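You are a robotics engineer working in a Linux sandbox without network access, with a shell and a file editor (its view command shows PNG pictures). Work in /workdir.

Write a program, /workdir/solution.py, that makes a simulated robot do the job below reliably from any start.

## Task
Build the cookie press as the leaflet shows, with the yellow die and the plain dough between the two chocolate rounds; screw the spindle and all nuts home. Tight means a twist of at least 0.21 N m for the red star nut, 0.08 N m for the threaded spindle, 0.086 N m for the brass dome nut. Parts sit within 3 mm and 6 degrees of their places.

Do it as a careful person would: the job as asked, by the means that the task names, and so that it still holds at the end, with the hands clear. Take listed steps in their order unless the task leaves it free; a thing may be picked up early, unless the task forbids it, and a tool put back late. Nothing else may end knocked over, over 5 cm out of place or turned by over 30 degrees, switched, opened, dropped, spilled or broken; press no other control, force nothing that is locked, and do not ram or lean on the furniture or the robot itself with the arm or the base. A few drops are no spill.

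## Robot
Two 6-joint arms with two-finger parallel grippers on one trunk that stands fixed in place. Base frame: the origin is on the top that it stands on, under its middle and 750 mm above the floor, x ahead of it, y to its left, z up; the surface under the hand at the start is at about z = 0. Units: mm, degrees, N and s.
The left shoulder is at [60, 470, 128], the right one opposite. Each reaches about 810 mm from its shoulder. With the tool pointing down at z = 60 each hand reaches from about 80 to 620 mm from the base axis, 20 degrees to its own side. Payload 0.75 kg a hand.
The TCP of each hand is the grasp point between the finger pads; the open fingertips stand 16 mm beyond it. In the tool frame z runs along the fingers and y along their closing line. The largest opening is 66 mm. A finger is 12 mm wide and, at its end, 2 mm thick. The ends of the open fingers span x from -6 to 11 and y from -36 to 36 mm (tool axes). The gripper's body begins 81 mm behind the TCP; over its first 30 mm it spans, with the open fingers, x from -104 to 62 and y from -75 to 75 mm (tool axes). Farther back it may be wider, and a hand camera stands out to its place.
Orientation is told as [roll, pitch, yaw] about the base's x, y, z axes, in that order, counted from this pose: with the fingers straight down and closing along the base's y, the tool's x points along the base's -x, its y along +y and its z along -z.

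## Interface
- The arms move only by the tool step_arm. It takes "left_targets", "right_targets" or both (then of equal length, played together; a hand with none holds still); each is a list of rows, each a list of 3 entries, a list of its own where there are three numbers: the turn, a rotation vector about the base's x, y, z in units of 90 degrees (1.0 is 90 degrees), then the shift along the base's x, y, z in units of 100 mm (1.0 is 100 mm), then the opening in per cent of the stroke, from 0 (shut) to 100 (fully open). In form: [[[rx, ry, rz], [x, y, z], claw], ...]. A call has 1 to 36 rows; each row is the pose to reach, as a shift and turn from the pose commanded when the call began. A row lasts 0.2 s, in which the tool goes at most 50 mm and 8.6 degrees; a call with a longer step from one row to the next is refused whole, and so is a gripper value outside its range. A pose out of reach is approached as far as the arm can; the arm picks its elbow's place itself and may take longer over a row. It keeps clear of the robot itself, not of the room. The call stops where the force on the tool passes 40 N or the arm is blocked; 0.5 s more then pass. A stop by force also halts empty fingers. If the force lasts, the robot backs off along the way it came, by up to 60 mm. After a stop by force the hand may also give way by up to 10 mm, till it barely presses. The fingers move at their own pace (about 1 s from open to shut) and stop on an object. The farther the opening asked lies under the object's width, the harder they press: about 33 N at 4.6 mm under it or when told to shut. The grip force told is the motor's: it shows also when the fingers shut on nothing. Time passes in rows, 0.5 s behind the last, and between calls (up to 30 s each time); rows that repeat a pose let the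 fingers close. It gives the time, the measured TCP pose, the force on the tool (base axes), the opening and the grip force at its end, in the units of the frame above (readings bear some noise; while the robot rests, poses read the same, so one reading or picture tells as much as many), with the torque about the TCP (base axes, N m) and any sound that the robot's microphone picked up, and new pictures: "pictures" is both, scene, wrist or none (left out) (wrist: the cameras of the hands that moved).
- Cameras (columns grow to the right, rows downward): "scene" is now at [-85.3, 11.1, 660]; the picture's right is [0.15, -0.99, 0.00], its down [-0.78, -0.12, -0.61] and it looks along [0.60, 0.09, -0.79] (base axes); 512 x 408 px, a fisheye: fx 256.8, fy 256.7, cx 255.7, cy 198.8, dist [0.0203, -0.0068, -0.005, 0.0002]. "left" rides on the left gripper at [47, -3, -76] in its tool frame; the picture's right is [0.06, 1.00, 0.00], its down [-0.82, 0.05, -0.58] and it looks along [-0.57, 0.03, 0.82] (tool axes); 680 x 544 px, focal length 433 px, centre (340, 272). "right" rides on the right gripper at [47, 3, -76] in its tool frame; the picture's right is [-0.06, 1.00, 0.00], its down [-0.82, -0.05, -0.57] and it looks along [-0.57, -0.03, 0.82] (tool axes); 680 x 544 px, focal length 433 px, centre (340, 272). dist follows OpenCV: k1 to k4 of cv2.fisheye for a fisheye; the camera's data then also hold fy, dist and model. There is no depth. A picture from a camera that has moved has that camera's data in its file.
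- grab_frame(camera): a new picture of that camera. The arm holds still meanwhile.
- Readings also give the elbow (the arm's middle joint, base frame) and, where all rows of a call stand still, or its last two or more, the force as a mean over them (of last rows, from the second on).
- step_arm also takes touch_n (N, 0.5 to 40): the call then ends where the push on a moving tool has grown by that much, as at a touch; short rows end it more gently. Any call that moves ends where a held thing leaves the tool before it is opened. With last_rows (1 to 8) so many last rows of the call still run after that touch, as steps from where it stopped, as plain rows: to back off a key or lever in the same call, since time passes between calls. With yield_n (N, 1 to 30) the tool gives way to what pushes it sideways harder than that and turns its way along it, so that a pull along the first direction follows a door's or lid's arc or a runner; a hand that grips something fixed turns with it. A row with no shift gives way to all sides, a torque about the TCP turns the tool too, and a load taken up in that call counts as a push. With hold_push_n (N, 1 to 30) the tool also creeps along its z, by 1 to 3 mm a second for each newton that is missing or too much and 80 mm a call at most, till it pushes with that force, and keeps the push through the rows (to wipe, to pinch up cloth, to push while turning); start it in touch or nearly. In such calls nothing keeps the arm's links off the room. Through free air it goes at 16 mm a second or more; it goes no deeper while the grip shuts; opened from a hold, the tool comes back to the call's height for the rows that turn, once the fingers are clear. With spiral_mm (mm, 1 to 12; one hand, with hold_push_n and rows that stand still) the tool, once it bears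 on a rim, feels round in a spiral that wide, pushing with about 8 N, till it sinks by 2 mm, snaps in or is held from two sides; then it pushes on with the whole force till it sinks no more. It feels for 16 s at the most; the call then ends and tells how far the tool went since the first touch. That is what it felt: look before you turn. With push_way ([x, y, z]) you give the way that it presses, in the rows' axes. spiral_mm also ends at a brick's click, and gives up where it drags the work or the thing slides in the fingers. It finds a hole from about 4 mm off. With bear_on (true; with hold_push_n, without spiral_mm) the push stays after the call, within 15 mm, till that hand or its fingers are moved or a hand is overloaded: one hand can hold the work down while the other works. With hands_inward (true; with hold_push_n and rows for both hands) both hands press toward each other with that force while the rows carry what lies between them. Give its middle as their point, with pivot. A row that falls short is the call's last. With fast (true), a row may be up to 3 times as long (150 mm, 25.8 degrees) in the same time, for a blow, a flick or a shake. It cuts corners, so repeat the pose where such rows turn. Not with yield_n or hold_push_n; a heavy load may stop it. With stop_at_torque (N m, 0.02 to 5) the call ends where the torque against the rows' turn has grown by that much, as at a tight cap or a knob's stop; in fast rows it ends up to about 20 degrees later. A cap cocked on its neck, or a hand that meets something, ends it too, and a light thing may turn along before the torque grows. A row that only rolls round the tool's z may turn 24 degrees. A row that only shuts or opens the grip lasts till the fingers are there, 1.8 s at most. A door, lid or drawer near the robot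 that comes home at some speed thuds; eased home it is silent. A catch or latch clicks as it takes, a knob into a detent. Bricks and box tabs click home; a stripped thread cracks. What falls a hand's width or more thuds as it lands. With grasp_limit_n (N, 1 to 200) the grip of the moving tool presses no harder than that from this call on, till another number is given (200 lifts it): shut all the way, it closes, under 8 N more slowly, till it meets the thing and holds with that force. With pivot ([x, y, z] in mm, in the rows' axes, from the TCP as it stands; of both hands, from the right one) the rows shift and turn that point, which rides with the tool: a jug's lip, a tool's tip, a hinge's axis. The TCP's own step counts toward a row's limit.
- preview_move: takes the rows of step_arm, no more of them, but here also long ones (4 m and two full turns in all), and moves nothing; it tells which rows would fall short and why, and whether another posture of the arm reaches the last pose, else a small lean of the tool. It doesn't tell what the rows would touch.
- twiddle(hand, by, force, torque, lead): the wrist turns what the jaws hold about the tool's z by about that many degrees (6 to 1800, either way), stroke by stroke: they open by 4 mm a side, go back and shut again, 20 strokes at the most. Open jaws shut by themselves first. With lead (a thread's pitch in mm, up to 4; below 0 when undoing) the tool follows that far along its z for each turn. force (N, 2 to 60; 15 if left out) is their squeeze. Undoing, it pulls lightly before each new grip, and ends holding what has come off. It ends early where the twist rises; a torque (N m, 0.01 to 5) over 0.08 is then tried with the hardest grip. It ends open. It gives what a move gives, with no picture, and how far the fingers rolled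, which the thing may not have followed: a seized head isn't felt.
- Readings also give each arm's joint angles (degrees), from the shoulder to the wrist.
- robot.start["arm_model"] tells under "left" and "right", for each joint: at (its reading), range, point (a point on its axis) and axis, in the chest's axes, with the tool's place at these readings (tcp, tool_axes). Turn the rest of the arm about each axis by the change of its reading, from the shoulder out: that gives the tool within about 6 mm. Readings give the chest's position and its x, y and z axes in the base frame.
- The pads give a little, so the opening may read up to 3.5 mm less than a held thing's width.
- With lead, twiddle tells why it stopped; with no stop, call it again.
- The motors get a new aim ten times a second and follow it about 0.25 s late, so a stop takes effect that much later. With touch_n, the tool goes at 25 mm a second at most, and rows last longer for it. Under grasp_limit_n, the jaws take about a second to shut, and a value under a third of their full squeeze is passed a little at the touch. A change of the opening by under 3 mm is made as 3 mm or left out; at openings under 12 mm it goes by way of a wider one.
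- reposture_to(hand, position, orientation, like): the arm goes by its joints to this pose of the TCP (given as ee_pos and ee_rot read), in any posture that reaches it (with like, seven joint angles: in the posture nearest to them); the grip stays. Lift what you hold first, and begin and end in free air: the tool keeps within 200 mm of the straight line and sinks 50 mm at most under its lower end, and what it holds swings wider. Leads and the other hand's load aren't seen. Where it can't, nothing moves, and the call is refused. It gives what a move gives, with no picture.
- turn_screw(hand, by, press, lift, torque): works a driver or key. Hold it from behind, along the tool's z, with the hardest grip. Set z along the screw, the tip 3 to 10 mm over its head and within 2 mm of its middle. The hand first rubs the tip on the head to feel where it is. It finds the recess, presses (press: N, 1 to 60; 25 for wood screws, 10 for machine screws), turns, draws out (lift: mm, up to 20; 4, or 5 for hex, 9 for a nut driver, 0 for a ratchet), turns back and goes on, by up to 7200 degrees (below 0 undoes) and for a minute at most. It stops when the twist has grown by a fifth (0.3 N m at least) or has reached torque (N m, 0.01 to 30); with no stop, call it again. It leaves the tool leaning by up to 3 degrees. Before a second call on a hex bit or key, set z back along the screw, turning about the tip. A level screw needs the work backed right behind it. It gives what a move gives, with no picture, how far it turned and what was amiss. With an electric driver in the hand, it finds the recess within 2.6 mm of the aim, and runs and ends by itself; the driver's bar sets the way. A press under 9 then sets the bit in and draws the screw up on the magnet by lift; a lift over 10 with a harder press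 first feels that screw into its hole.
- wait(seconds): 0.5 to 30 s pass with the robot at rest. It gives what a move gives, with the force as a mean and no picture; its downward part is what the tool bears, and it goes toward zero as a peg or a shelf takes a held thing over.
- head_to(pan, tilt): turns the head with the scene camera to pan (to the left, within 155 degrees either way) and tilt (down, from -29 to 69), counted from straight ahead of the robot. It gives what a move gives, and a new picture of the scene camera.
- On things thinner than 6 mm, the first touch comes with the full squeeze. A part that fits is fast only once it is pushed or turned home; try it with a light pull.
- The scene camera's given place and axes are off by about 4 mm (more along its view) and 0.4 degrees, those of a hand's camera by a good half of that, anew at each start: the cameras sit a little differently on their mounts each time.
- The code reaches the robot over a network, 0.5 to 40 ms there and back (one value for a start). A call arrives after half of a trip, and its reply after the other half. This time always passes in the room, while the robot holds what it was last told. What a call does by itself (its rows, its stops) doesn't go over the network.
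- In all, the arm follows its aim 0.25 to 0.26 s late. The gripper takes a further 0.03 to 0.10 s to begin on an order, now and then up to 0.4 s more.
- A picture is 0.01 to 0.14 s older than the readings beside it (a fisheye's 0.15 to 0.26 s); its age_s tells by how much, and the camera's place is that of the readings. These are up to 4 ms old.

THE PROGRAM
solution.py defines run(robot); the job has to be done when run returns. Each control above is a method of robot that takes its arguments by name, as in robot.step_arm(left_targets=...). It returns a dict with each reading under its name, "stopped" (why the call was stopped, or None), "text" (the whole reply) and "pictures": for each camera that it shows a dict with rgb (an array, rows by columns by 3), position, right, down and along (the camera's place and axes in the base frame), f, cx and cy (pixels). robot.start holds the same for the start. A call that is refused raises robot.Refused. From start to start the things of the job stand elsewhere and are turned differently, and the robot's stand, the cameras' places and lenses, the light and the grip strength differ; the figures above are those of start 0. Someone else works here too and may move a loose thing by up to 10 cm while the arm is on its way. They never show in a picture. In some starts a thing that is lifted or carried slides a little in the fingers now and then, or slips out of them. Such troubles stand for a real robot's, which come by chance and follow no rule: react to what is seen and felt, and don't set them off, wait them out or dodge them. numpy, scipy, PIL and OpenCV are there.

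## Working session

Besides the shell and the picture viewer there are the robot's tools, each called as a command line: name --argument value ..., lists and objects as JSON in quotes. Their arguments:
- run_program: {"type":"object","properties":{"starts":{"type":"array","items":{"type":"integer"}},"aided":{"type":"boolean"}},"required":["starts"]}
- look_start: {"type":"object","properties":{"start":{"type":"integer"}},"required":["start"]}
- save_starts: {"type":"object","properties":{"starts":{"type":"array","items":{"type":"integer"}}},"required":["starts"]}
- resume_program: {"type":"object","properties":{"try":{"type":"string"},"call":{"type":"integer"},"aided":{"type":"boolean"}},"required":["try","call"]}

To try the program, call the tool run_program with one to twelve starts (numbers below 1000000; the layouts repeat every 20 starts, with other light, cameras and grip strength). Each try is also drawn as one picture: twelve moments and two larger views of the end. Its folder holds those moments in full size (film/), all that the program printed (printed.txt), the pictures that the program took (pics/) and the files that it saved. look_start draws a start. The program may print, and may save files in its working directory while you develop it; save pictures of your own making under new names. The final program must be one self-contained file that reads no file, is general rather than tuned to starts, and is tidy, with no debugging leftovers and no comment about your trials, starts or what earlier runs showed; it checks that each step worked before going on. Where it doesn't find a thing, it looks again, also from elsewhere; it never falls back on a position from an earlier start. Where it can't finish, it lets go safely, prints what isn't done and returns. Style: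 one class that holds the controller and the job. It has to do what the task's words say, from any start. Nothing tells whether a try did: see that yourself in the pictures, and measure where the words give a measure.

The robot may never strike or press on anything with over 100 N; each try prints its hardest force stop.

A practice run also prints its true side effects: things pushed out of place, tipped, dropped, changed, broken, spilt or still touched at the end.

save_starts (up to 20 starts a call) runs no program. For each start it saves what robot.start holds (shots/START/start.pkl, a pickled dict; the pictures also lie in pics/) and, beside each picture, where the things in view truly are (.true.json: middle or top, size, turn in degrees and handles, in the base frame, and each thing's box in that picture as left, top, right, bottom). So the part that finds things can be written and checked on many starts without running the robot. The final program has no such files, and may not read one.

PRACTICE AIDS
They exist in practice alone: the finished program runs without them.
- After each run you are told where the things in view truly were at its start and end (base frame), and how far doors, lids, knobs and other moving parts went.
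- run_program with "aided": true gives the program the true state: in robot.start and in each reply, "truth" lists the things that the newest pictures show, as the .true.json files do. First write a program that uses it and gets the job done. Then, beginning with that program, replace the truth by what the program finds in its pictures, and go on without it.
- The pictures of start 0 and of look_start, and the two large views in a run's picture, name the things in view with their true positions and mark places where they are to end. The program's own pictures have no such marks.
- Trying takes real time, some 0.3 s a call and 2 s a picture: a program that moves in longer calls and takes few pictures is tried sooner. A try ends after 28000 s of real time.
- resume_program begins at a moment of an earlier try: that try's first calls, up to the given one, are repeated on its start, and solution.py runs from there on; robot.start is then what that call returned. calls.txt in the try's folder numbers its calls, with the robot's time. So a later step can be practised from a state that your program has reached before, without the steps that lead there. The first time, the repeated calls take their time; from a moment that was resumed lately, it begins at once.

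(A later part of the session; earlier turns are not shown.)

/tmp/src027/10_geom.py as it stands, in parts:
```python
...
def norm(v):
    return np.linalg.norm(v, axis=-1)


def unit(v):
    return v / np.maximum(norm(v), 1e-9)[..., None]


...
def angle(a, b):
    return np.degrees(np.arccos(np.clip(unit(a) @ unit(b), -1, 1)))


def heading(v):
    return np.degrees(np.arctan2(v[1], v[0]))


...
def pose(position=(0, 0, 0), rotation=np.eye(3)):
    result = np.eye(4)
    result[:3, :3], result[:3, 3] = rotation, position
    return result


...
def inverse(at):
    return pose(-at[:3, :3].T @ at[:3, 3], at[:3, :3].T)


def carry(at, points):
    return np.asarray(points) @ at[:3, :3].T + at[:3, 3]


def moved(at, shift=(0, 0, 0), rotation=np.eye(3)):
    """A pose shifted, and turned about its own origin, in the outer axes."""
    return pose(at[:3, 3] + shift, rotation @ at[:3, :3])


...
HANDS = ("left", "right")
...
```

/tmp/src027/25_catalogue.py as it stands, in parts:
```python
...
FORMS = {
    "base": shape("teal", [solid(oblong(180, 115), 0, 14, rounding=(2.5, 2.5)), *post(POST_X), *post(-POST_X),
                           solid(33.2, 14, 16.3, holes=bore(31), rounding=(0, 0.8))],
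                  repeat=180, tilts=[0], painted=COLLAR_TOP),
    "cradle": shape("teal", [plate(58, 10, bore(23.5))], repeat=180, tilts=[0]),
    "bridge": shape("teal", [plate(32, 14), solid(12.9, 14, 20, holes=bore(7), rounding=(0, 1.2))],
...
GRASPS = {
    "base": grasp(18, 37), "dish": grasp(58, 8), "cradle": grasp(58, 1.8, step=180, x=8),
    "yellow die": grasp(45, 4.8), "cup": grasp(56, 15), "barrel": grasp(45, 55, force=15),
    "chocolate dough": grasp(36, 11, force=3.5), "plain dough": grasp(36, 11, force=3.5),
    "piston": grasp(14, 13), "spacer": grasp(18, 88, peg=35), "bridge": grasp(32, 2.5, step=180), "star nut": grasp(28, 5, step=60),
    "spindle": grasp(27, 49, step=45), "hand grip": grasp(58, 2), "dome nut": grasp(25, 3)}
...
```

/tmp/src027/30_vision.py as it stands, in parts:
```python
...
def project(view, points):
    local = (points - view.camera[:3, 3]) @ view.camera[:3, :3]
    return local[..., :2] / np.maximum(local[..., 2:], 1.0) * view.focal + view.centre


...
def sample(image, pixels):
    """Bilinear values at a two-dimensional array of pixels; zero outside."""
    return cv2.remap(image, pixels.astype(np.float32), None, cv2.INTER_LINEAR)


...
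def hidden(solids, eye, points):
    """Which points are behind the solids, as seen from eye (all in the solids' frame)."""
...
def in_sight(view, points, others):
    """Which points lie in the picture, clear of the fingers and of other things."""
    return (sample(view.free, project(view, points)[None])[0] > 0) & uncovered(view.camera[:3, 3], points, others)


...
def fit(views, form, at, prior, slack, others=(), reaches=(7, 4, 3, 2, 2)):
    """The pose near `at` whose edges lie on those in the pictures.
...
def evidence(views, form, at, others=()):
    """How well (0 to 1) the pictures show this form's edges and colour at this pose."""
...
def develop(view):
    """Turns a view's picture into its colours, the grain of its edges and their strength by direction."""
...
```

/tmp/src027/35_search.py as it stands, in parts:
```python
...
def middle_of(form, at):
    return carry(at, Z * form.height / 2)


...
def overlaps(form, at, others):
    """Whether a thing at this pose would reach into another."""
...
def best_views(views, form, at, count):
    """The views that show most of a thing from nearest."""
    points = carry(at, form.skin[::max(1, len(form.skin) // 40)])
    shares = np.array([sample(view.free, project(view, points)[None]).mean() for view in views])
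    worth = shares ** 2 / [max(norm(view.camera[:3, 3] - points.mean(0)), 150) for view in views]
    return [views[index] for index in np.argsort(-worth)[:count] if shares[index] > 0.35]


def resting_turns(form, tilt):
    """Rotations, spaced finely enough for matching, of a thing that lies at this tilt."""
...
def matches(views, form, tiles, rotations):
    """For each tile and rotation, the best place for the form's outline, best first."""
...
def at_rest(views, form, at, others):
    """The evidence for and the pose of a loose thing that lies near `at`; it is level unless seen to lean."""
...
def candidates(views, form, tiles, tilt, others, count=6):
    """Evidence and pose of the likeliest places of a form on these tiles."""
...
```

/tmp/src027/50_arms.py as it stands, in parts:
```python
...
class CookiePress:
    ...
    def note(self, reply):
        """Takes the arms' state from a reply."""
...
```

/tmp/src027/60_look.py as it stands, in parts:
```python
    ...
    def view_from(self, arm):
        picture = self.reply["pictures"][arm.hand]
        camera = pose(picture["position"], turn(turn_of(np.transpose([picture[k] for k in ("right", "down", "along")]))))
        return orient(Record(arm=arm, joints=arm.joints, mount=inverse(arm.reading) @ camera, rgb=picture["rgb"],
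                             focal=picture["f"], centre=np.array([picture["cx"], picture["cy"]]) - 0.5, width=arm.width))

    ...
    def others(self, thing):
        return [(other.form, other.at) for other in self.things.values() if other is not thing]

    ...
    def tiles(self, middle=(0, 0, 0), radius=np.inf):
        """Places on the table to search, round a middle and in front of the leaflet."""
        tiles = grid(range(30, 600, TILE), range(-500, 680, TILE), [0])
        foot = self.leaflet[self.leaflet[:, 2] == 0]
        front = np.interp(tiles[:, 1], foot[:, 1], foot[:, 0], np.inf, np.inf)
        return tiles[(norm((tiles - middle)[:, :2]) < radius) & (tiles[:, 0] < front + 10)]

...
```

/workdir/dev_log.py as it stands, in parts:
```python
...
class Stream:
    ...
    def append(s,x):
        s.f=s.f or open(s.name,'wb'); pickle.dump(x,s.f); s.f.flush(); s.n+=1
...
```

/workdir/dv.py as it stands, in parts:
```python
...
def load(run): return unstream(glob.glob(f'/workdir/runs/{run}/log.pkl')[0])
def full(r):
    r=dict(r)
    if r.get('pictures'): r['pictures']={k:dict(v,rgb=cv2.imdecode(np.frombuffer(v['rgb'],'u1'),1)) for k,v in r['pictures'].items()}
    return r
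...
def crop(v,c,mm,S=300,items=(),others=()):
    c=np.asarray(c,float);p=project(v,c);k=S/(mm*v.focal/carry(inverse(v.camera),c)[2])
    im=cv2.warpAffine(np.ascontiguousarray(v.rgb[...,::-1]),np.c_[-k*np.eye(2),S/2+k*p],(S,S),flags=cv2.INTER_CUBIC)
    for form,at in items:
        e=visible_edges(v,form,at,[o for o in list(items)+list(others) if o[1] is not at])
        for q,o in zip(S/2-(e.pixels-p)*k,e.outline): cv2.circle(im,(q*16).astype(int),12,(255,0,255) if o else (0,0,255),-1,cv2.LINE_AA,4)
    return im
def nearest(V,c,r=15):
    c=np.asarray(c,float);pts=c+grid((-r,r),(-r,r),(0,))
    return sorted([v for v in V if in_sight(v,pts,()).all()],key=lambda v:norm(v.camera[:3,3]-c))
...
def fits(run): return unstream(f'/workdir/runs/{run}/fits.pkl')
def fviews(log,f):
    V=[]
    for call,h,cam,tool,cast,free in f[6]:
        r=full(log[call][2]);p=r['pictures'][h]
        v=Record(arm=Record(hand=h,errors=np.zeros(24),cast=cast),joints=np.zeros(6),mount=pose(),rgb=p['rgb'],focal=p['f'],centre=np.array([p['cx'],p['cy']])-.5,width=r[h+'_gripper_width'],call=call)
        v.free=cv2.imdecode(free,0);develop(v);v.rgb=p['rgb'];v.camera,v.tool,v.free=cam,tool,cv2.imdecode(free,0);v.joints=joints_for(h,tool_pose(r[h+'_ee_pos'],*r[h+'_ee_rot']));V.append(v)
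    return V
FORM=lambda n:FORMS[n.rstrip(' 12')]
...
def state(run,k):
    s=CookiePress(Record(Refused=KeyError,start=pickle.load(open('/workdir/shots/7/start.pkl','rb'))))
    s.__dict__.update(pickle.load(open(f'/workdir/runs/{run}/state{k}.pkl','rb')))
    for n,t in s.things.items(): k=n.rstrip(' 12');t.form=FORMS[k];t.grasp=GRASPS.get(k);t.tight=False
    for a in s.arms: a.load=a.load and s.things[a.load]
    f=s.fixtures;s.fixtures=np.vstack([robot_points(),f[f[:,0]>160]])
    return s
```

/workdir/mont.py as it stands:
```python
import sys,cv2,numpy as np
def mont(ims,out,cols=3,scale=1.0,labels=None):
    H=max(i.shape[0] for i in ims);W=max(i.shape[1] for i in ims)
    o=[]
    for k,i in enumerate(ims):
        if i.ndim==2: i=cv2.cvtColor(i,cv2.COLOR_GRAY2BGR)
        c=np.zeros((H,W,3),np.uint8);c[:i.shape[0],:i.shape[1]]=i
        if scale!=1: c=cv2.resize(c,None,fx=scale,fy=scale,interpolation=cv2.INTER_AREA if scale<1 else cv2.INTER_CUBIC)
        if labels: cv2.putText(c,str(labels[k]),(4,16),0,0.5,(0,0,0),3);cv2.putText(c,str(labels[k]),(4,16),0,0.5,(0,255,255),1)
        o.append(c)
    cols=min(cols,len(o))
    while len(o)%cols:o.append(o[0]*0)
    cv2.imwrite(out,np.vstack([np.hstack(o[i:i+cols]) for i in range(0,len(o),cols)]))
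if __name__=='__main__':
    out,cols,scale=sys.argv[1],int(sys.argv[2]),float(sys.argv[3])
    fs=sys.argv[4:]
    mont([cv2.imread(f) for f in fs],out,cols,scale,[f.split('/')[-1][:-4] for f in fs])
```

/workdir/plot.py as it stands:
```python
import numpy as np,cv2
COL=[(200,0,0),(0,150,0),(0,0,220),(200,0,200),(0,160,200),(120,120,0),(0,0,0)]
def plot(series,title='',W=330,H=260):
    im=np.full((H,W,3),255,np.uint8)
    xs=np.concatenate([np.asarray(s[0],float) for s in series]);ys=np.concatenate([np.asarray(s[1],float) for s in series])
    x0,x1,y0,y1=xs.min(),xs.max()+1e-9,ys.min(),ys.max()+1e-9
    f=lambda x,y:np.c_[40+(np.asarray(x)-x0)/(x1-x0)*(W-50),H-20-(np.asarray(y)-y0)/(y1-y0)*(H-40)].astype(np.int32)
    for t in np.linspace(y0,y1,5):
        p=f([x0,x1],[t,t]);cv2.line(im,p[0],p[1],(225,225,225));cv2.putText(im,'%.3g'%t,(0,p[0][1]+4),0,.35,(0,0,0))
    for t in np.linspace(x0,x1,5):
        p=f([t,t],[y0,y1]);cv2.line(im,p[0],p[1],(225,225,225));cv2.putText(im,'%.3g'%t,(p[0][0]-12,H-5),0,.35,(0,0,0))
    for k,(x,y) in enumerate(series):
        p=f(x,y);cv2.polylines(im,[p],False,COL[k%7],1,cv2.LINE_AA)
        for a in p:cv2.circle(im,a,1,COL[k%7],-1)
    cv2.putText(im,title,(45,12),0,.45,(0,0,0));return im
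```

```bash
cd /workdir; cat dv.py; cat exp/cen.py; cat exp/det.py; ls runs | tail -12; cat sm lv
```

```text
import sys,glob,pickle,os,time
sys.path.insert(0,'/workdir')
from mont import mont
from plot import plot
for _f in sorted(glob.glob('/workdir/src/*.py'))[:0]: pass
exec(compile(''.join(open(f).read() for f in sorted(glob.glob('/workdir/src/*.py'))),'/workdir/solution.py','exec'))
np.set_printoptions(suppress=True,precision=2,linewidth=200)
dbg=print
def unstream(p):
    f=open(p,'rb');out=[]
    try:
        while True: out.append(pickle.load(f))
    except Exception: pass
    return out[0] if isinstance(out[0],list) else out
def load(run): return unstream(glob.glob(f'/workdir/runs/{run}/log.pkl')[0])
def full(r):
    r=dict(r)
    if r.get('pictures'): r['pictures']={k:dict(v,rgb=cv2.imdecode(np.frombuffer(v['rgb'],'u1'),1)) for k,v in r['pictures'].items()}
    return r
def cal(n):
    V,P,T=pickle.load(open(f'/tmp/cal{n}.pkl','rb'))
    for v in V: v.free=np.ones(v.rgb.shape[:2],'u1')
    for v in V[:2]: v.arm.cast=colour_cast([u for u in V[:20] if u.arm is v.arm])
    for v in V: r=v.rgb;develop(orient(v));v.rgb=r
    return V,P,T
NS=(1,2,4,5,7,8,9,14,15,16)
def crop(v,c,mm,S=300,items=(),others=()):
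    c=np.asarray(c,float);p=project(v,c);k=S/(mm*v.focal/carry(inverse(v.camera),c)[2])
    im=cv2.warpAffine(np.ascontiguousarray(v.rgb[...,::-1]),np.c_[-k*np.eye(2),S/2+k*p],(S,S),flags=cv2.INTER_CUBIC)
    for form,at in items:
        e=visible_edges(v,form,at,[o for o in list(items)+list(others) if o[1] is not at])
        for q,o in zip(S/2-(e.pixels-p)*k,e.outline): cv2.circle(im,(q*16).astype(int),12,(255,0,255) if o else (0,0,255),-1,cv2.LINE_AA,4)
    return im
def nearest(V,c,r=15):
    c=np.asarray(c,float);pts=c+grid((-r,r),(-r,r),(0,))
    return sorted([v for v in V if in_sight(v,pts,()).all()],key=lambda v:norm(v.camera[:3,3]-c))
SPIN={1:(382,225,23,115),2:(446,281,23,32),4:(357,328,22,90),7:(430,330,53,-90),16:(456,509,12,89),0:(398,506,12,0)}
DOME={1:(452,-341,21),2:(442,-211,21),5:(407,-163,21),16:(471,-241,21)}
KEY={'base':'base','dish':'dish','cradle':'cradle','cup':'cup','yellow fl':'yellow die','barrel':'barrel','choc':'chocolate dough','plain':'plain dough','piston':'piston','spacer':'spacer','bridge':'bridge','star nut':'star nut','hand grip':'hand grip'}
def truth_items(T):
    return [(k,pose(t['centre'][:2]+t['foot_top_z'][:1],turn(Z*t['yaw'])),t.get('tilt',0)) for t in T for s,k in KEY.items() if s in t['name']]
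def overlay(v,items):
    im=np.ascontiguousarray(v.rgb[...,::-1])
    for form,at in items:
        e=visible_edges(v,form,at,[o for o in items if o[1] is not at])
        for q,o in zip(e.pixels,e.outline): cv2.circle(im,(q*16).astype(int),12,(255,0,255) if o else (0,0,255),-1,cv2.LINE_AA,4)
    return im
def truth(n,T):
    G=pickle.load(open('/tmp/gt.pkl','rb'))[n]
    return [(k,G@a,t) for k,a,t in truth_items(T)]
def fits(run): return unstream(f'/workdir/runs/{run}/fits.pkl')
def fviews(log,f):
    V=[]
    for call,h,cam,tool,cast,free in f[6]:
        r=full(log[call][2]);p=r['pictures'][h]
        v=Record(arm=Record(hand=h,errors=np.zeros(24),cast=cast),joints=np.zeros(6),mount=pose(),rgb=p['rgb'],focal=p['f'],centre=np.array([p['cx'],p['cy']])-.5,width=r[h+'_gripper_width'],call=call)
        v.free=cv2.imdecode(free,0);develop(v);v.rgb=p['rgb'];v.camera,v.tool,v.free=cam,tool,cv2.imdecode(free,0);v.joints=joints_for(h,tool_pose(r[h+'_ee_pos'],*r[h+'_ee_rot']));V.append(v)
    return V
FORM=lambda n:FORMS[n.rstrip(' 12')]
def show(specs,out='v/a.png',cols=4,S=400,mm=None):
    ims=[];L=[]
    for run,name,lo,hi in specs:
        log=load(run)
        for f in fits(run):
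            if f[1].startswith(name) and lo<=f[0]<=hi:
                fm=FORM(f[1])
                for v in fviews(log,f):
                    ims.append(crop(v,middle_of(fm,f[3]),mm or 2.8*np.hypot(fm.radius,fm.height/2),S,[(fm,f[3])],[(FORM(k),a) for k,a in f[5].items() if k!=f[1]]));L.append(f'{run[-2:]} {v.call} {f[1]} {f[4]:.2f}')
    mont(ims,out,cols,labels=L)
def state(run,k):
    s=CookiePress(Record(Refused=KeyError,start=pickle.load(open('/workdir/shots/7/start.pkl','rb'))))
    s.__dict__.update(pickle.load(open(f'/workdir/runs/{run}/state{k}.pkl','rb')))
    for n,t in s.things.items(): k=n.rstrip(' 12');t.form=FORMS[k];t.grasp=GRASPS.get(k);t.tight=False
    for a in s.arms: a.load=a.load and s.things[a.load]
    f=s.fixtures;s.fixtures=np.vstack([robot_points(),f[f[:,0]>160]])
    return s
from dv import *
R={'cup':[],'barrel':[]}
for run in sorted(glob.glob('runs/%s_*'%sys.argv[1])):
    run=run[5:];log=load(run);F=fits(run)
    for n,key in(('cup','cup'),('barrel','barrel')):
        G=[f for f in F if f[1]==n and len(f[6])==2 and f[3][2,3]>45 and log[f[6][0][0]][2][f[6][0][1]+'_gripper_width']>50]
        if not G: continue
        f=G[-1];V=fviews(log,f);O=lambda x:[(FORM(k),a) for k,a in f[5].items() if k!=x]
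        b=fit(V,FORMS['base'],f[5]['base'],f[5]['base'],[1.5,1.5,1,.5,.5,1],O('base'))
        p=moved(b@pose(Z*(52 if n=='cup' else 74)),0*Z);p[:2,3]=f[3][:2,3]
        a=fit(V,FORM(n),p,p,[1.5,1.5,.3,.1,.1,1],O(n))
        T=log[f[0]][2].get('truth') or []
        T={k:np.array(x['centre'][:2]) for c in (f[0]-2,f[0]) for x in log[c][2].get('truth') or [] for k in ('base',key) if k in x['name']}
        d=b[:2,:2]@(inverse(b)@a)[:2,3]
        if len(T)==2: R[n].append(np.r_[d,T[key]-T['base']])
        else: print(run,n,d)
for n,v in R.items():
    if v: v=np.array(v);print(n,*[x.round(1) for x in v]);print('  seen rms',v[:,:2].std(0),v[:,:2].mean(0),'true',v[:,2:].std(0),v[:,2:].mean(0),'resid',(v[:,:2]-v[:,2:]).mean(0),(v[:,:2]-v[:,2:]).std(0),'(rounding .41)')
from dv import *
ORDER=['base','cradle','bridge','cup','hand grip','yellow die','red die','blue die','dish','chocolate dough','chocolate dough','plain dough','star nut','star nut','piston','dome nut','spacer','spacer','barrel','holder','spindle']
def work(n):
    V,P,T=cal(n);I=truth(n,T);O=[];out=[];tiles=grid(range(220,560,TILE),range(-400,640,TILE),[0])
    for k in ORDER:
        f=FORMS[k];t=time.time();c=[]
        for tilt in {'piston':(0,25),'star nut':(0,25),'spindle':(90,0)}.get(k,(0,)): c+=candidates(V,f,tiles,tilt,O)
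        c.sort(key=lambda h:-h[0])
        if not c: out.append((k,0,0,99,0,0,None));continue
        s,a=c[0];tr=[x for kk,x,_ in I if kk==k]
        err=min([norm(middle_of(f,a)[:2]-x[:2,3]) for x in tr],default=0)
        false=max([s2 for s2,b in c if all(norm(middle_of(f,b)-middle_of(f,x))>25 for x in tr+[a]*(not tr))],default=0)
        O.append((f,a));out.append((k,s,false,err,angle(a[:3,2],Z),time.time()-t,a))
    return n,out
from multiprocessing import Pool
R=dict(Pool(2).map(work,[int(a) for a in sys.argv[1:]] or NS,1));pickle.dump(R,open('/tmp/det.pkl','wb'))
print(list(R))
for i,k in enumerate(ORDER):
    print('%-11s'%k[:11],' '.join('%2d/%2d%-7s'%(100*o[i][1],100*o[i][2],('!%d'%o[i][3] if o[i][3]>2 else '')+('t%d'%o[i][4] if o[i][4]>1.5 else '')) for o in R.values()),'%.1fs'%np.mean([o[i][5] for o in R.values()]))
025_start7
025_start9
026_start22
026_start23
026_start24
026_start27
027_start20
027_start25
027_start29
027_start34
027_start35
027_start43
#!/bin/bash
for d in runs/$1_*; do r=${d#runs/}; echo "== $r $(grep -o '[0-9]*s\] STATE -\?[0-9]\+ ' $d/log.txt | sed 's/s\] STATE /:/' | awk -F: '{printf "%s@%s ",$2+0,$1}')"; ./lv $r | grep "SETBACK\|stops so far\|sound\|crack\|Error\|replanned" | cut -c1-150 | head -${2:-14}; cat $d/printed.txt | tail -2 | cut -c1-100; done
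#!/bin/bash
sed -e "s/, /,/g; s/  */ /g; s/\[ /[/g; s/ \]/]/g; s/\.0\([],)]\)/\1/g" runs/$1/log.txt
```

```bash
cd /workdir; grep -n "search" runs/027_start34/log.txt | head -40; ./py exp/cen.py '027'
```

```text
6:[38 74s] search base 0.9 (array([256.35, -19.24,  99.03]), np.float64(0.0))
7:[38 74s] search cradle 0.95 (array([240.73, 306.16,  14.92]), np.float64(0.0))
8:[38 74s] search bridge 0.93 (array([334.88, 292.61,  19.66]), np.float64(0.0))
9:[38 74s] search cup 0.97 (array([ 332.63, -167.81,   24.93]), np.float64(0.0))
10:[38 74s] search hand grip 0.84 (array([388.6 , 155.67,  15.13]), np.float64(0.0))
11:[38 74s] search yellow die 0.93 (array([ 254.1 , -311.35,   13.92]), np.float64(0.0))
12:[38 74s] search red die 0.92 (array([ 254.43, -239.39,   14.04]), np.float64(0.0))
13:[38 74s] search blue die 0.93 (array([ 253.84, -383.49,   13.78]), np.float64(0.0))
14:[38 74s] search dish 0.91 (array([ 254.01, -167.75,   17.08]), np.float64(0.0))
15:[38 74s] search chocolate dough 1 0.93 (array([ 322.3 , -237.75,   20.34]), np.float64(0.0))
16:[38 74s] search chocolate dough 2 0.91 (array([ 316.9 , -377.85,   20.19]), np.float64(0.0))
17:[38 74s] search plain dough 0.91 (array([ 332.02, -311.73,   20.4 ]), np.float64(0.0))
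18:[38 74s] search star nut 1 0.9 (array([303.39, 157.5 ,  18.29]), np.float64(0.0))
19:[38 74s] search star nut 2 0.86 (array([252.48, 163.32,  18.24]), np.float64(0.0))
20:[38 74s] search piston 0.82 (array([ 455.45, -373.11,   19.6 ]), np.float64(32.0))
21:[38 74s] search dome nut 0.86 (array([ 391.04, -368.05,   20.81]), np.float64(0.0))
22:[38 74s] search spacer 1 0.82 (array([421.8 , 295.89,  64.41]), np.float64(0.0))
23:[38 74s] search spacer 2 0.78 (array([421.45, 350.84,  64.33]), np.float64(0.0))
24:[38 74s] search barrel 0.78 (array([ 408.34, -214.01,   49.12]), np.float64(0.0))
25:[38 74s] search holder 0.84 (array([422.  , 230.91,  21.86]), np.float64(0.0))
26:[38 74s] search spindle 0.27 (array([371.89, 150.78,  43.2 ]), np.float64(0.0))
30:[42 115s] search spindle 0.41 (array([263.17, -94.13,  10.46]), np.float64(83.0))
67:[79 174s] search base 0.87 (array([156.64,  51.57, 100.05]), np.float64(0.0))
86:[94 218s] search spindle 0.39 (array([ 432.11, -190.88,   53.02]), np.float64(0.0))
242:[215 435s] search spindle 0 False
244:[217 441s] search spindle 0 False
247:[221 451s] search spindle 0.29 (array([ 471.31, -181.33,   53.18]), np.float64(0.0))
249:[223 458s] search spindle 0.29 (array([ 470.45, -206.34,   52.7 ]), np.float64(0.0))
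252:[227 470s] search spindle 0.39 (array([ 457.98, -136.29,   22.42]), np.float64(81.0))
cup [1.1 2.1 1.  2. ] [ 1.9 -2.1  1.  -2. ] [-0.5  1.3  0.   1. ] [0. 0. 0. 0.] [0.6 1.4 0.  2. ] [-0.4  2.   0.   2. ]
  seen rms [0.84 1.48] [0.47 0.81] true [0.47 1.46] [0.33 0.83] resid [ 0.13 -0.03] [0.5  0.29] (rounding .41)
barrel [0.6 2.7 2.  2. ] [ 2.1 -0.3  2.  -1. ] [-1.1  1.1 -1.   1. ] [1.  0.6 1.  0. ] [0.2 2.1 0.  2. ] [1.  2.1 0.  2. ]
  seen rms [0.98 1.02] [0.63 1.4 ] true [1.11 1.15] [0.67 1.  ] resid [-0.03  0.4 ] [0.73 0.3 ] (rounding .41)
```

```bash
cd /workdir; cat > exp/sv.py <<'EOF'
from dv import *
def survey_views(run):
    """re-make the survey views of a run with its final calibration"""
    s=state(run,-1);log=load(run);V=[]
    for i,(n,k,r) in enumerate(log[:40]):
        if i and isinstance(r,dict) and r.get('pictures') and len(r['pictures'])==2 and len(V)<36:
            s.note(full(r))
            for a in s.arms:
                v=s.view_from(a);rgb=v.rgb;develop(v);v.rgb=rgb;v.call=i;V.append(v)
    return s,V
EOF
cat > /tmp/a.py <<'EOF'
from exp.sv import *
s,V=survey_views('027_start34')
c=np.array([412,402,10.])
N=nearest(V,c)[:6]
print([(v.call,v.arm.hand,v.camera[:3,3].round()) for v in N])
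mont([crop(v,c,200,400) for v in N],'v/a.png',3)
print(s.leaflet[s.leaflet[:,2]==0][[0,-1]])
EOF
./py /tmp/a.py
```

```text
[(25, 'left', array([385., 500., 315.])), (21, 'left', array([204., 432., 255.])), (27, 'left', array([376., 341., 339.])), (29, 'left', array([305., 330., 337.])), (31, 'left', array([193., 329., 348.])), (19, 'left', array([ 87., 252., 347.]))]
[[ 464.58 -219.74    0.  ]
 [ 462.06  332.26    0.  ]]
```

View /workdir/v/a.png

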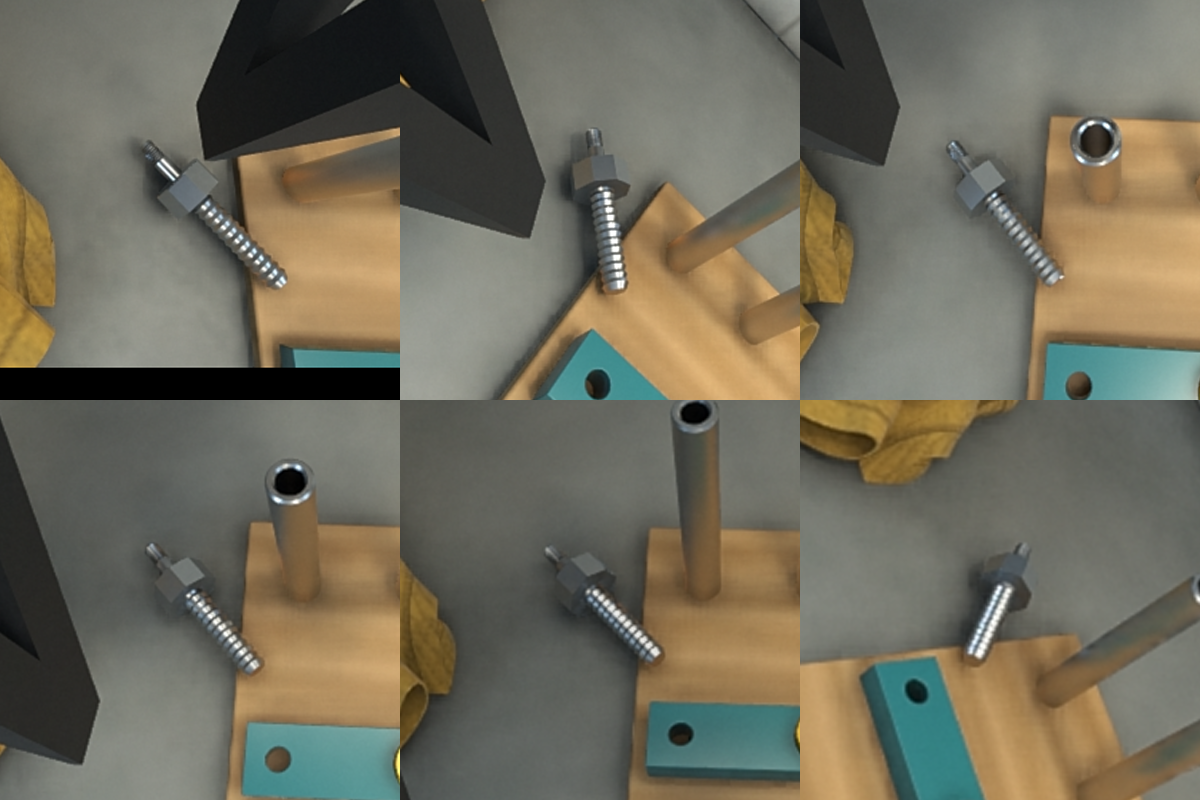

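```bash
cd /workdir; cat > /tmp/a.py <<'EOF'
from exp.sv import *
s,V=survey_views('027_start34')
t=s.things['spindle'];f=t.form
for tilt in (80.5,92):
    t0=time.time()
    M=matches(V,f,s.tiles(),resting_turns(f,tilt))
    print(tilt,time.time()-t0)
    for i,(sc,a) in enumerate(M[:400]):
        m=middle_of(f,a)
        if i<10 or norm(m[:2]-[412,402])<12: print(i,round(sc,2),m.round(),round(heading(a[:3,2])),overlaps(f,a,s.others(t)),round(at_rest(V,f,a,s.others(t))[0],2))
EOF
./py /tmp/a.py; ls runs/*/state-1.pkl
```

```text
80.5 27.90459394454956
0 0.55 [478. 150.  23.] 0 False 0.34
1 0.54 [478. 152.  23.] -8 False 0.34
2 0.53 [478. -56.  13.] -109 False 0.38
3 0.52 [488. -44.  23.] 8 False 0.29
4 0.52 [480. 150.  23.] -8 False 0.34
5 0.52 [480. 150.  23.] 0 False 0.34
6 0.51 [482. -46.  13.] -109 False 0.33
7 0.51 [488. -38.  23.] 17 False 0.26
8 0.5 [484. -46.  13.] -100 False 0.31
9 0.5 [482. 150.  23.] 8 False 0.33
18 0.49 [410. 400.  18.] 42 False 0.38
19 0.49 [408. 404.  18.] 50 False 0.36
65 0.45 [408. 404.  13.] 59 False 0.32
185 0.42 [410. 400.  13.] 33 False 0.33
92 31.570764780044556
0 0.55 [406. 402.  14.] 49 False 0.39
1 0.53 [408. 400.  14.] 41 False 0.45
2 0.5 [478. 152.  24.] -8 False 0.35
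3 0.49 [486. -44.  19.] 74 False 0.29
4 0.48 [486. -36.  19.] -65 False 0.18
5 0.47 [486. -40.  14.] 82 False 0.29
6 0.47 [480. 150.  24.] -8 False 0.33
7 0.47 [488. -42.  24.] 172 False 0.19
8 0.47 [408. 146.  14.] -16 True 0.33
9 0.47 [478. -56.  19.] -106 False 0.34
10 0.47 [410. 400.  14.] 33 False 0.31
239 0.41 [406. 402.  14.] 57 False 0.32
runs/009_start0/state-1.pkl
runs/009_start1/state-1.pkl
runs/009_start7/state-1.pkl
runs/012_start2/state-1.pkl
runs/012_start3/state-1.pkl
runs/012_start5/state-1.pkl
runs/012_start6/state-1.pkl
runs/012_start8/state-1.pkl
runs/012_start9/state-1.pkl
runs/023_start0/state-1.pkl
runs/023_start1/state-1.pkl
runs/023_start2/state-1.pkl
runs/023_start3/state-1.pkl
runs/023_start5/state-1.pkl
runs/023_start7/state-1.pkl
runs/025_start0/state-1.pkl
runs/025_start1/state-1.pkl
runs/025_start2/state-1.pkl
runs/025_start3/state-1.pkl
runs/025_start4/state-1.pkl
runs/025_start5/state-1.pkl
runs/025_start7/state-1.pkl
runs/025_start9/state-1.pkl
runs/026_start22/state-1.pkl
runs/026_start23/state-1.pkl
runs/026_start24/state-1.pkl
runs/026_start27/state-1.pkl
runs/027_start20/state-1.pkl
runs/027_start25/state-1.pkl
runs/027_start29/state-1.pkl
runs/027_start34/state-1.pkl
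runs/027_start35/state-1.pkl
runs/027_start43/state-1.pkl
```

```bash
cd /workdir; cat > /tmp/a.py <<'EOF'
from exp.sv import *
def ribbing(views, form, at, others):
    s=form.solids[0];heights=np.arange(s.crests[0],s.crests[-1],.5);out=[]
    for view in views:
        eye=carry(inverse(at),view.camera[:3,3])
        line=np.r_[unit(eye[:2])*s.outline,0]+np.outer(heights,Z)
        seen=~hidden(form.solids,eye,line)&in_sight(view,carry(at,line),others)
        if seen.sum()<24: out.append(-1);continue
        light=sample(view.lab,project(view,carry(at,line[seen]))[None])[0,:,0]/100
        light-=light.mean()
        out.append(abs(np.mean(light*np.exp(2j*np.pi*heights[seen]/4)))/(light.std()+2))
    return np.array(out)
def work(run):
    s,V=survey_views(run)
    t=s.things['spindle'];f=t.form;O=s.others(t);L=[run]
    tiles=s.tiles();tiles=tiles[tiles[:,0]>220]
    for tilt in (86,0):
        for sc,a in candidates(V,f,tiles,tilt,O,5):
            r=ribbing(best_views(V,f,a,5),f,a,O)
            L.append('  %d %.2f %s t%d rib %s %s'%(tilt,sc,middle_of(f,a).round(),angle(a[:3,2],Z),np.sort(r)[::-1],'TRUE?' if norm(middle_of(f,a)-middle_of(f,t.at))<6 else ''))
    return '\n'.join(L)
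from multiprocessing import Pool
for r in Pool(2).imap(work,['027_start34','027_start20','027_start25','027_start29','027_start35','026_start27','026_start22','027_start43']): print(r)
EOF
./py /tmp/a.py
```

```text
027_start34
  86 0.43 [406. 401.  17.] t87 rib [0.55 0.55 0.5  0.43 0.28] 
  86 0.39 [478. -55.  13.] t80 rib [0.13 0.13 0.1  0.03 0.02] 
  86 0.39 [409. 401.  13.] t80 rib [0.49 0.42 0.33 0.17 0.14] 
  86 0.34 [479. 152.  23.] t80 rib [0.11 0.09 0.07 0.05 0.04] 
  86 0.34 [479. 151.  23.] t80 rib [0.13 0.1  0.06 0.06 0.02] 
  0 0.32 [480. 153.  53.] t0 rib [0.1  0.09 0.03 0.03 0.02] 
  0 0.32 [481. 153.  53.] t0 rib [0.1  0.09 0.05 0.04 0.03] 
  0 0.29 [480. -56.  43.] t0 rib [0.12 0.11 0.11 0.03 0.01] 
  0 0.28 [489. -46.  43.] t0 rib [0.13 0.1  0.05 0.04 0.01] 
  0 0.28 [488. -50.  53.] t0 rib [0.22 0.15 0.11 0.09 0.03] 
027_start20
  86 0.46 [398. 506.  12.] t80 rib [0.58 0.55 0.44 0.42 0.15] TRUE?
  86 0.45 [396. 506.  12.] t80 rib [0.52 0.49 0.38 0.28 0.06] TRUE?
  86 0.28 [533.  51.  22.] t80 rib [0.08 0.06 0.05 0.03 0.02] 
  86 0.27 [ 240. -375.   23.] t80 rib [0.12 0.07 0.02 0.02] 
  86 0.22 [537.  56.  23.] t80 rib [0.06 0.05 0.04 0.03 0.01] 
  0 0.28 [537.  52.  53.] t0 rib [0.07 0.05 0.05 0.03 0.02] 
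  0 0.28 [537.  52.  53.] t0 rib [0.09 0.05 0.05 0.04 0.02] 
  0 0.27 [451. 267.  43.] t0 rib [ 0.07  0.07  0.07  0.03 -1.  ] 
  0 0.24 [538. 146.  53.] t0 rib [0.06 0.06 0.04 0.04 0.02] 
  0 0.22 [538. 146.  53.] t0 rib [0.06 0.06 0.06 0.05 0.02] 
027_start25
  86 0.56 [285. 404.  23.] t80 rib [0.63 0.58 0.57 0.14 0.04] TRUE?
  86 0.37 [317. 644.  12.] t80 rib [ 0.05  0.04  0.04 -1.  ] 
  86 0.35 [325. 633.  22.] t80 rib [ 0.05  0.04  0.03 -1.  ] 
  86 0.30 [326. 648.  13.] t80 rib [0.02 0.01] 
  86 0.30 [346. 672.  22.] t80 rib [0.05 0.03 0.03 0.01] 
  0 0.34 [475.  19.  52.] t0 rib [0.07 0.06 0.03 0.02 0.01] 
  0 0.31 [479.  14.  43.] t0 rib [0.09 0.07 0.06 0.04 0.04] 
  0 0.30 [487. 172.  43.] t0 rib [0.17 0.13 0.13 0.12 0.08] 
  0 0.30 [486.  72.  43.] t0 rib [0.07 0.04 0.03 0.02 0.02] 
  0 0.28 [488.  83.  53.] t0 rib [0.16 0.12 0.1  0.05 0.04] 
027_start29
  86 0.45 [424. 421.  12.] t80 rib [0.5  0.37 0.28 0.25 0.16] TRUE?
  86 0.41 [424. 419.  12.] t80 rib [0.54 0.42 0.4  0.34 0.19] TRUE?
  86 0.37 [533. -65.  23.] t80 rib [0.12 0.08 0.07 0.07 0.  ] 
  86 0.27 [537. 146.  23.] t80 rib [0.14 0.06 0.05 0.04 0.04] 
  86 0.27 [537. 146.  23.] t80 rib [0.14 0.06 0.05 0.04 0.04] 
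  0 0.29 [537. 144.  53.] t0 rib [0.17 0.14 0.13 0.12 0.03] 
  0 0.28 [535. -71.  53.] t0 rib [0.1  0.08 0.08 0.06 0.01] 
  0 0.25 [ 296. -311.   53.] t0 rib [ 0.06  0.05  0.02 -1.   -1.  ] 
  0 0.21 [535.  52.  53.] t0 rib [0.08 0.07 0.06 0.06 0.05] 
  0 0.19 [536.  51.  43.] t0 rib [0.07 0.05 0.04 0.02 0.01] 
027_start35
  86 0.47 [395. 511.  13.] t80 rib [0.22 0.16 0.08 0.07] TRUE?
  86 0.46 [528. -22.  12.] t80 rib [0.09 0.03 0.02 0.02 0.02] 
  86 0.45 [395. 510.  12.] t80 rib [0.4  0.35 0.1  0.05] TRUE?
  86 0.39 [536. -54.  23.] t80 rib [0.06 0.04 0.04 0.03 0.03] 
  86 0.27 [536. 269.  23.] t80 rib [0.07 0.03 0.01 0.01 0.01] 
  0 0.36 [548. -90.  43.] t0 rib [0.05 0.04 0.03 0.03 0.01] 
  0 0.36 [539. -87.  43.] t0 rib [0.06 0.03 0.02 0.02 0.02] 
  0 0.25 [535.  51.  53.] t0 rib [0.05 0.03 0.03 0.03 0.01] 
  0 0.24 [538. 169.  53.] t0 rib [0.19 0.07 0.06 0.05 0.01] 
  0 0.23 [537. 168.  53.] t0 rib [0.22 0.04 0.04 0.03 0.01] 
026_start27
  86 0.33 [486.  54.  13.] t80 rib [0.07 0.05 0.03 0.03 0.03] 
  86 0.31 [316. 642.  13.] t80 rib [ 0.03  0.02 -1.  ] 
  86 0.26 [324. 642.  13.] t80 rib [ 0.05  0.04 -1.  ] 
  86 0.15 [342. 644.  13.] t80 rib [0.04 0.03 0.02] 
  86 0.13 [344. 645.  13.] t80 rib [0.04 0.04 0.01] 
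  0 0.64 [428. 333.  53.] t0 rib [ 0.5   0.46  0.39 -1.   -1.  ] TRUE?
  0 0.63 [428. 333.  53.] t0 rib [ 0.5   0.46  0.39 -1.   -1.  ] TRUE?
  0 0.31 [488.  54.  43.] t0 rib [0.13 0.05 0.05 0.04 0.04] 
  0 0.30 [483.  57.  53.] t0 rib [0.13 0.07 0.06 0.05 0.02] 
  0 0.27 [483. 154.  53.] t0 rib [0.23 0.17 0.13 0.11 0.05] 
026_start22
  86 0.55 [444. 288.  24.] t80 rib [0.45 0.39 0.38 0.35 0.35] TRUE?
  86 0.55 [446. 286.  23.] t80 rib [0.58 0.54 0.54 0.48 0.42] TRUE?
  86 0.35 [533.  -1.  23.] t80 rib [0.1  0.08 0.07 0.07 0.03] 
  86 0.35 [534.   1.  23.] t80 rib [0.05 0.05 0.05 0.05 0.04] 
  86 0.31 [535.   9.  22.] t80 rib [0.1  0.08 0.06 0.06 0.04] 
  0 0.31 [535.  -8.  53.] t0 rib [0.08 0.07 0.06 0.06 0.05] 
  0 0.30 [535.  -8.  54.] t0 rib [0.1  0.09 0.08 0.08 0.04] 
  0 0.27 [536. 207.  53.] t0 rib [0.1  0.1  0.08 0.04 0.01] 
  0 0.27 [535.  14.  53.] t0 rib [0.06 0.05 0.04 0.02 0.01] 
  0 0.26 [536.  11.  53.] t0 rib [0.08 0.04 0.04 0.03 0.02] 
027_start43
  86 0.50 [375. 355.  24.] t80 rib [0.43 0.41 0.36 0.31 0.16] TRUE?
  86 0.48 [375. 355.  22.] t80 rib [0.56 0.51 0.45 0.27 0.21] TRUE?
  86 0.29 [485. 145.  22.] t80 rib [0.13 0.13 0.06 0.05 0.03] 
  86 0.28 [338. 627.  13.] t80 rib [0.11 0.05 0.03 0.03] 
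  86 0.28 [486. 149.  23.] t80 rib [0.09 0.09 0.09 0.03 0.02] 
  0 0.31 [403. 286.  43.] t0 rib [ 0.12  0.08  0.02 -1.   -1.  ] 
  0 0.30 [485.  51.  53.] t0 rib [0.06 0.06 0.05 0.04 0.03] 
  0 0.30 [486.  54.  53.] t0 rib [0.08 0.04 0.04 0.03 0.03] 
  0 0.29 [489. 147.  53.] t0 rib [0.16 0.13 0.11 0.03 0.02] 
  0 0.28 [489. 148.  53.] t0 rib [0.16 0.11 0.1  0.09 0.08] 
```

```bash
cd /workdir; cat > exp/cen2.py <<'EOF'
from dv import *
R={'cup':[],'barrel':[]}
for run in sorted(glob.glob('runs/02[67]_*')):
    run=run[5:];log=load(run);F=fits(run);s=state(run,-1)
    for n,onto in(('cup','cradle'),('barrel','cup')):
        G=[f for f in F if f[1]==n and len(f[6])==2 and f[3][2,3]>45 and log[f[6][0][0]][2][f[6][0][1]+'_gripper_width']>50]
        if not G: continue
        f=G[-1];V=fviews(log,f);O=lambda f,x:[(FORM(k),a) for k,a in f[5].items() if k!=x]
        b=fit(V,FORMS['base'],f[5]['base'],f[5]['base'],[1.5,1.5,1,.5,.5,1],O(f,'base'))
        p=moved(b@pose(Z*(52 if n=='cup' else 74)),0*Z);p[:2,3]=f[3][:2,3]
        a=fit(V,FORM(n),p,p,[1.5,1.5,.3,.1,.1,1],O(f,n))
        seen=b[:2,:2]@(inverse(b)@a)[:2,3]
        g=[g for g in F if g[1]==onto and len(g[6])==2 and g[0]<f[0] and g[5][n][2,3]<-100][-1]
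        W=fviews(log,g)
        h=[h for h in F if h[1]==n and h[0]<=g[0]][-1]
        hold=inverse(h[6][0][3])@h[3];hand=h[6][0][1];arm=s.arms[HANDS.index(hand)]
        c=g[0]
        while log[c+1][2][hand+'_gripper_width']<GRASPS[n].width+2: c+=1
        s.note(log[c][2]);at=arm.tool@hold
        out=[]
        for sl in ([1.5,1.5,.3,.15,.15,1],[1.5,1.5,1,.5,.5,1]):
            b2=fit(W,FORMS['base'],g[5]['base'],g[5]['base'],sl,O(g,'base'))
            out+=list(b2[:2,:2]@(inverse(b2)@at)[:2,3]-seen)
        R[n].append(np.r_[seen,out]);print(run,n,hand,R[n][-1].round(1),round(evidence(W,FORMS['base'],b2,O(g,'base')),2),'z',(inverse(b2)@at)[2,3].round(1),'yaw',round(heading(arm.tool[:3,1])),'pitch',round(angle(arm.tool[:3,2],-Z)))
for n,v in R.items(): v=np.array(v);print(n,np.median(v,0),v.std(0))
EOF
./py exp/cen2.py
```

```text
026_start22 cup right [-0.   0.7  0.9  0.5  0.9  0.5] 0.77 z 54.2 yaw -141 pitch 11
026_start22 barrel right [ 0.9  1.8  0.4 -0.5  0.3 -0.5] 0.8 z 75.6 yaw 168 pitch 29
026_start23 cup right [-0.3  1.  -0.5  0.4 -0.5  0.3] 0.83 z 54.0 yaw 105 pitch 1
026_start23 barrel right [-0.3  1.5  0.5 -0.   0.4 -0. ] 0.71 z 75.9 yaw 156 pitch 20
026_start24 cup left [ 0.2 -1.9 -0.1  0.5 -0.2  0.5] 0.86 z 53.5 yaw -25 pitch 1
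026_start24 barrel left [ 0.4 -1.9  0.3  0.4 -0.3  0.4] 0.64 z 75.9 yaw 95 pitch 18
026_start27 cup right [-0.2 -0.8  0.4  0.2  0.2  0.1] 0.72 z 53.5 yaw 113 pitch 11
026_start27 barrel right [-0.6  0.5  1.2  3.7  1.3  3.6] 0.66 z 74.8 yaw 173 pitch 29
027_start20 cup right [1.1 2.1 0.2 0.2 0.2 0.3] 0.71 z 52.8 yaw 144 pitch 10
027_start20 barrel right [0.6 2.7 0.6 0.6 0.6 0.7] 0.67 z 74.8 yaw 169 pitch 11
027_start25 cup left [ 1.9 -2.1 -0.3  0.9 -0.4  0.9] 0.75 z 53.5 yaw 59 pitch 10
027_start25 barrel right [ 2.1 -0.3 -0.2  0.1 -0.3  0.1] 0.66 z 75.5 yaw 178 pitch 22
027_start29 cup right [-0.5  1.3  0.3  0.4  0.3  0.4] 0.74 z 53.4 yaw -138 pitch 11
027_start29 barrel right [-1.1  1.1  0.3 -0.   0.3 -0. ] 0.68 z 76.4 yaw 162 pitch 20
027_start34 cup left [ 0.   0.  -0.  -0.   0.1  0.1] 0.83 z 53.6 yaw 25 pitch 2
027_start34 barrel right [ 1.   0.6 -0.  -0.   0.  -0. ] 0.7 z 75.2 yaw -140 pitch 11
027_start35 cup right [0.6 1.4 0.1 0.2 0.2 0.3] 0.72 z 54.7 yaw 139 pitch 12
027_start35 barrel right [0.2 2.1 0.3 0.1 0.3 0.1] 0.67 z 75.0 yaw 139 pitch 10
027_start43 cup right [-0.4  2.  -0.2  0.7 -0.2  0.9] 0.77 z 53.1 yaw -167 pitch 12
027_start43 barrel right [ 1.   2.1 -1.2  0.6 -1.2  0.6] 0.72 z 74.7 yaw -167 pitch 11
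cup [0.01 0.84 0.06 0.35 0.11 0.34] [0.71 1.46 0.37 0.25 0.39 0.28]
barrel [0.49 1.32 0.32 0.13 0.28 0.08] [0.89 1.3  0.58 1.12 0.63 1.1 ]
```

```bash
cd /workdir
cat > exp/drift.py <<'EOF'
# lateral drift in the steps round each entry
from dv import *
import re
rows=[]
for run in sorted(glob.glob('runs/%s_*'%sys.argv[1])):
    L=open(run+'/log.txt').read().splitlines()
    for i,l in enumerate(L):
        if '] entered' in l:
            j=i
            while 'settle' not in L[j]: j-=1
            seq=[]
            for m in L[j:i]:
                v=re.findall(r'(settle|feel) \[([^\]]*)\]',m)
                if v: x=np.array(v[0][1].split(),float);seq.append('%.1f,%.1f,%.1f'%tuple(-x[:3]))
                elif 'stir' in m: seq.append('S')
            name=re.findall(r'entered (\D+\d?) -?\d+\.',l)[0]
            if re.match(sys.argv[2],name): print(run[5:8]+run[14:],name[:10],' | '.join(seq[:9]))
EOF
./py exp/drift.py '027' 'cup|barrel|dish|spacer|bridge|cradle'
```

```text
02720 dish -0.3,0.2,-0.1 | 0.0,1.4,3.0 | 0.1,1.3,0.7
02720 cradle 0.1,0.5,0.3 | -0.3,-0.1,-0.4 | 0.2,0.4,0.5
02720 cup 0.1,0.0,0.6 | 0.4,2.9,9.1 | S | -0.3,3.7,6.3 | S | S | 1.1,-0.0,2.4 | 0.9,0.1,1.0
02720 barrel -0.4,-0.4,0.3 | 0.1,1.9,1.8 | 0.9,-0.3,0.9 | 0.9,0.7,3.3 | 0.5,0.6,0.5
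02720 spacer 1 0.1,0.2,-0.3 | 0.1,-0.1,-0.5 | 0.1,0.2,-1.4
02720 spacer 2 0.2,-0.4,-0.6 | -0.6,-0.3,2.3 | -0.5,-0.8,-2.6
02720 bridge 0.0,-0.6,0.4 | 0.3,0.0,1.4 | 0.3,0.1,-1.2 | 0.4,-0.2,0.0
02725 dish -0.4,-0.3,0.2 | -0.3,0.9,-1.0 | -0.2,0.7,0.8
02725 cradle -0.1,0.2,-0.5 | 0.7,0.6,-1.4 | 0.7,0.3,0.2
02725 cup 0.0,0.1,0.5 | -0.0,-0.0,1.4 | 0.8,-1.7,-0.1 | 1.1,-1.7,0.4
02725 barrel -0.2,0.4,0.1 | 0.5,-0.2,-0.2 | -0.7,1.0,1.9 | -0.6,1.0,0.3
02725 spacer 1 0.1,0.0,-0.7 | 0.3,0.3,0.5 | 0.3,0.6,0.1
02725 spacer 2 -0.4,0.5,-0.5 | -0.2,-0.7,0.8 | -0.3,-1.1,-2.4
02725 bridge 0.3,0.1,0.4 | 0.6,-0.2,0.3 | 0.9,0.2,-0.4
02729 dish -0.1,0.6,0.8 | -0.8,2.6,1.9 | -1.3,0.5,-0.9 | -1.2,0.7,0.8
02729 cradle 0.2,0.4,-0.5 | 1.1,-1.8,5.2 | 1.2,-1.9,0.1
02729 cup 0.5,0.1,-0.3 | 0.5,0.9,1.4 | -0.7,-1.5,-6.0
02729 barrel 0.2,0.5,-0.0 | S | -0.1,0.5,5.2 | -0.2,0.5,0.7
02729 spacer 1 0.1,0.8,0.1 | 0.2,-0.1,0.6 | 0.1,-0.3,0.2
02729 spacer 2 -0.0,-0.8,-0.8 | 0.6,-0.2,2.4 | 0.9,-1.0,-3.7
02729 bridge 0.1,-0.4,-1.0 | 0.2,-1.1,-0.3 | 0.1,-0.7,1.2 | 0.1,-0.6,-0.1
02734 dish 0.2,0.2,1.1 | -0.6,2.4,1.6 | -0.8,1.0,-0.5 | -1.0,0.7,0.9
02734 cradle -0.1,-0.3,0.7 | 0.4,-1.1,2.8 | 0.8,-2.1,3.8 | 0.8,-2.0,0.4
02734 cup -0.3,0.0,0.6 | 0.1,1.2,3.6 | 0.5,4.0,7.2 | S | 0.9,4.1,3.3 | S | 0.9,2.7,2.6 | S | -0.3,5.2,3.3
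02734 cup 0.2,0.2,1.0 | 0.4,1.0,3.2 | 0.9,1.5,5.2 | 0.8,2.2,2.9 | 0.2,2.4,2.0
02734 cup 0.1,0.5,-1.0 | -0.6,1.8,-0.5 | -0.3,0.9,2.1 | -0.7,1.3,-0.8
02734 barrel -0.1,0.6,0.3 | -0.1,0.8,2.2 | 0.4,0.6,-1.2
02734 spacer 1 0.1,-0.1,0.1 | 0.1,0.7,0.2 | 0.2,1.2,0.1
02734 spacer 2 0.1,0.2,0.8 | 0.4,-0.4,-0.9 | 0.7,-1.4,0.2
02734 bridge 0.1,-0.8,-0.2 | -0.2,0.3,0.7 | -0.1,0.5,0.4
02735 dish -0.3,-0.4,-0.6 | 0.3,0.6,2.3 | 0.6,2.0,1.9 | 0.5,1.8,1.5 | 0.4,1.2,0.5
02735 cradle 0.4,0.4,-0.6 | 0.2,-0.1,0.4 | 0.2,-0.1,0.2
02735 cup -0.4,0.3,1.0 | -0.5,1.7,6.1 | -0.5,3.0,4.2 | S | 0.1,4.2,3.5 | S | 0.5,4.6,3.1 | S
02735 barrel -0.2,0.8,-0.3 | -0.3,-0.5,-2.0 | 0.1,1.8,4.1 | 0.3,1.0,0.6
02735 spacer 1 0.8,-0.5,0.2 | 0.5,0.2,-0.4 | -0.2,-0.7,0.7
02735 spacer 2 0.3,0.7,-0.0 | -1.5,-0.4,1.1 | -1.2,-0.1,0.8 | -0.2,-0.2,-2.1
02735 bridge -0.3,0.6,-1.0 | 0.1,-0.9,0.6 | 0.1,-0.8,1.6 | 0.0,-0.8,-1.0
02743 dish 0.3,-0.7,0.1 | 0.9,3.0,3.0 | 0.5,3.0,3.3 | 0.4,2.9,3.2 | S | -0.3,1.3,1.5 | -0.3,1.3,1.5
02743 cradle 0.1,0.8,-1.3 | -0.2,-0.3,0.2 | -0.2,0.1,1.0 | -0.1,0.2,-0.3
02743 cup -0.3,0.2,0.9 | 0.2,0.9,3.3 | 0.3,0.8,5.5 | 0.3,0.9,5.1 | S
02743 barrel -0.3,-0.6,-0.4 | 0.2,1.5,1.4 | -0.0,0.5,-1.9 | -0.0,0.6,2.0 | -0.0,0.5,-0.3
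02743 spacer 1 0.8,0.5,-0.9 | 1.2,-0.2,0.3 | 0.7,0.1,0.7
02743 spacer 2 -0.3,-0.4,0.3 | 0.6,-1.2,-1.5 | 0.7,-1.7,-0.6
02743 bridge 0.2,0.2,-0.2 | 0.3,-2.0,2.4 | 0.4,-1.9,0.9
```

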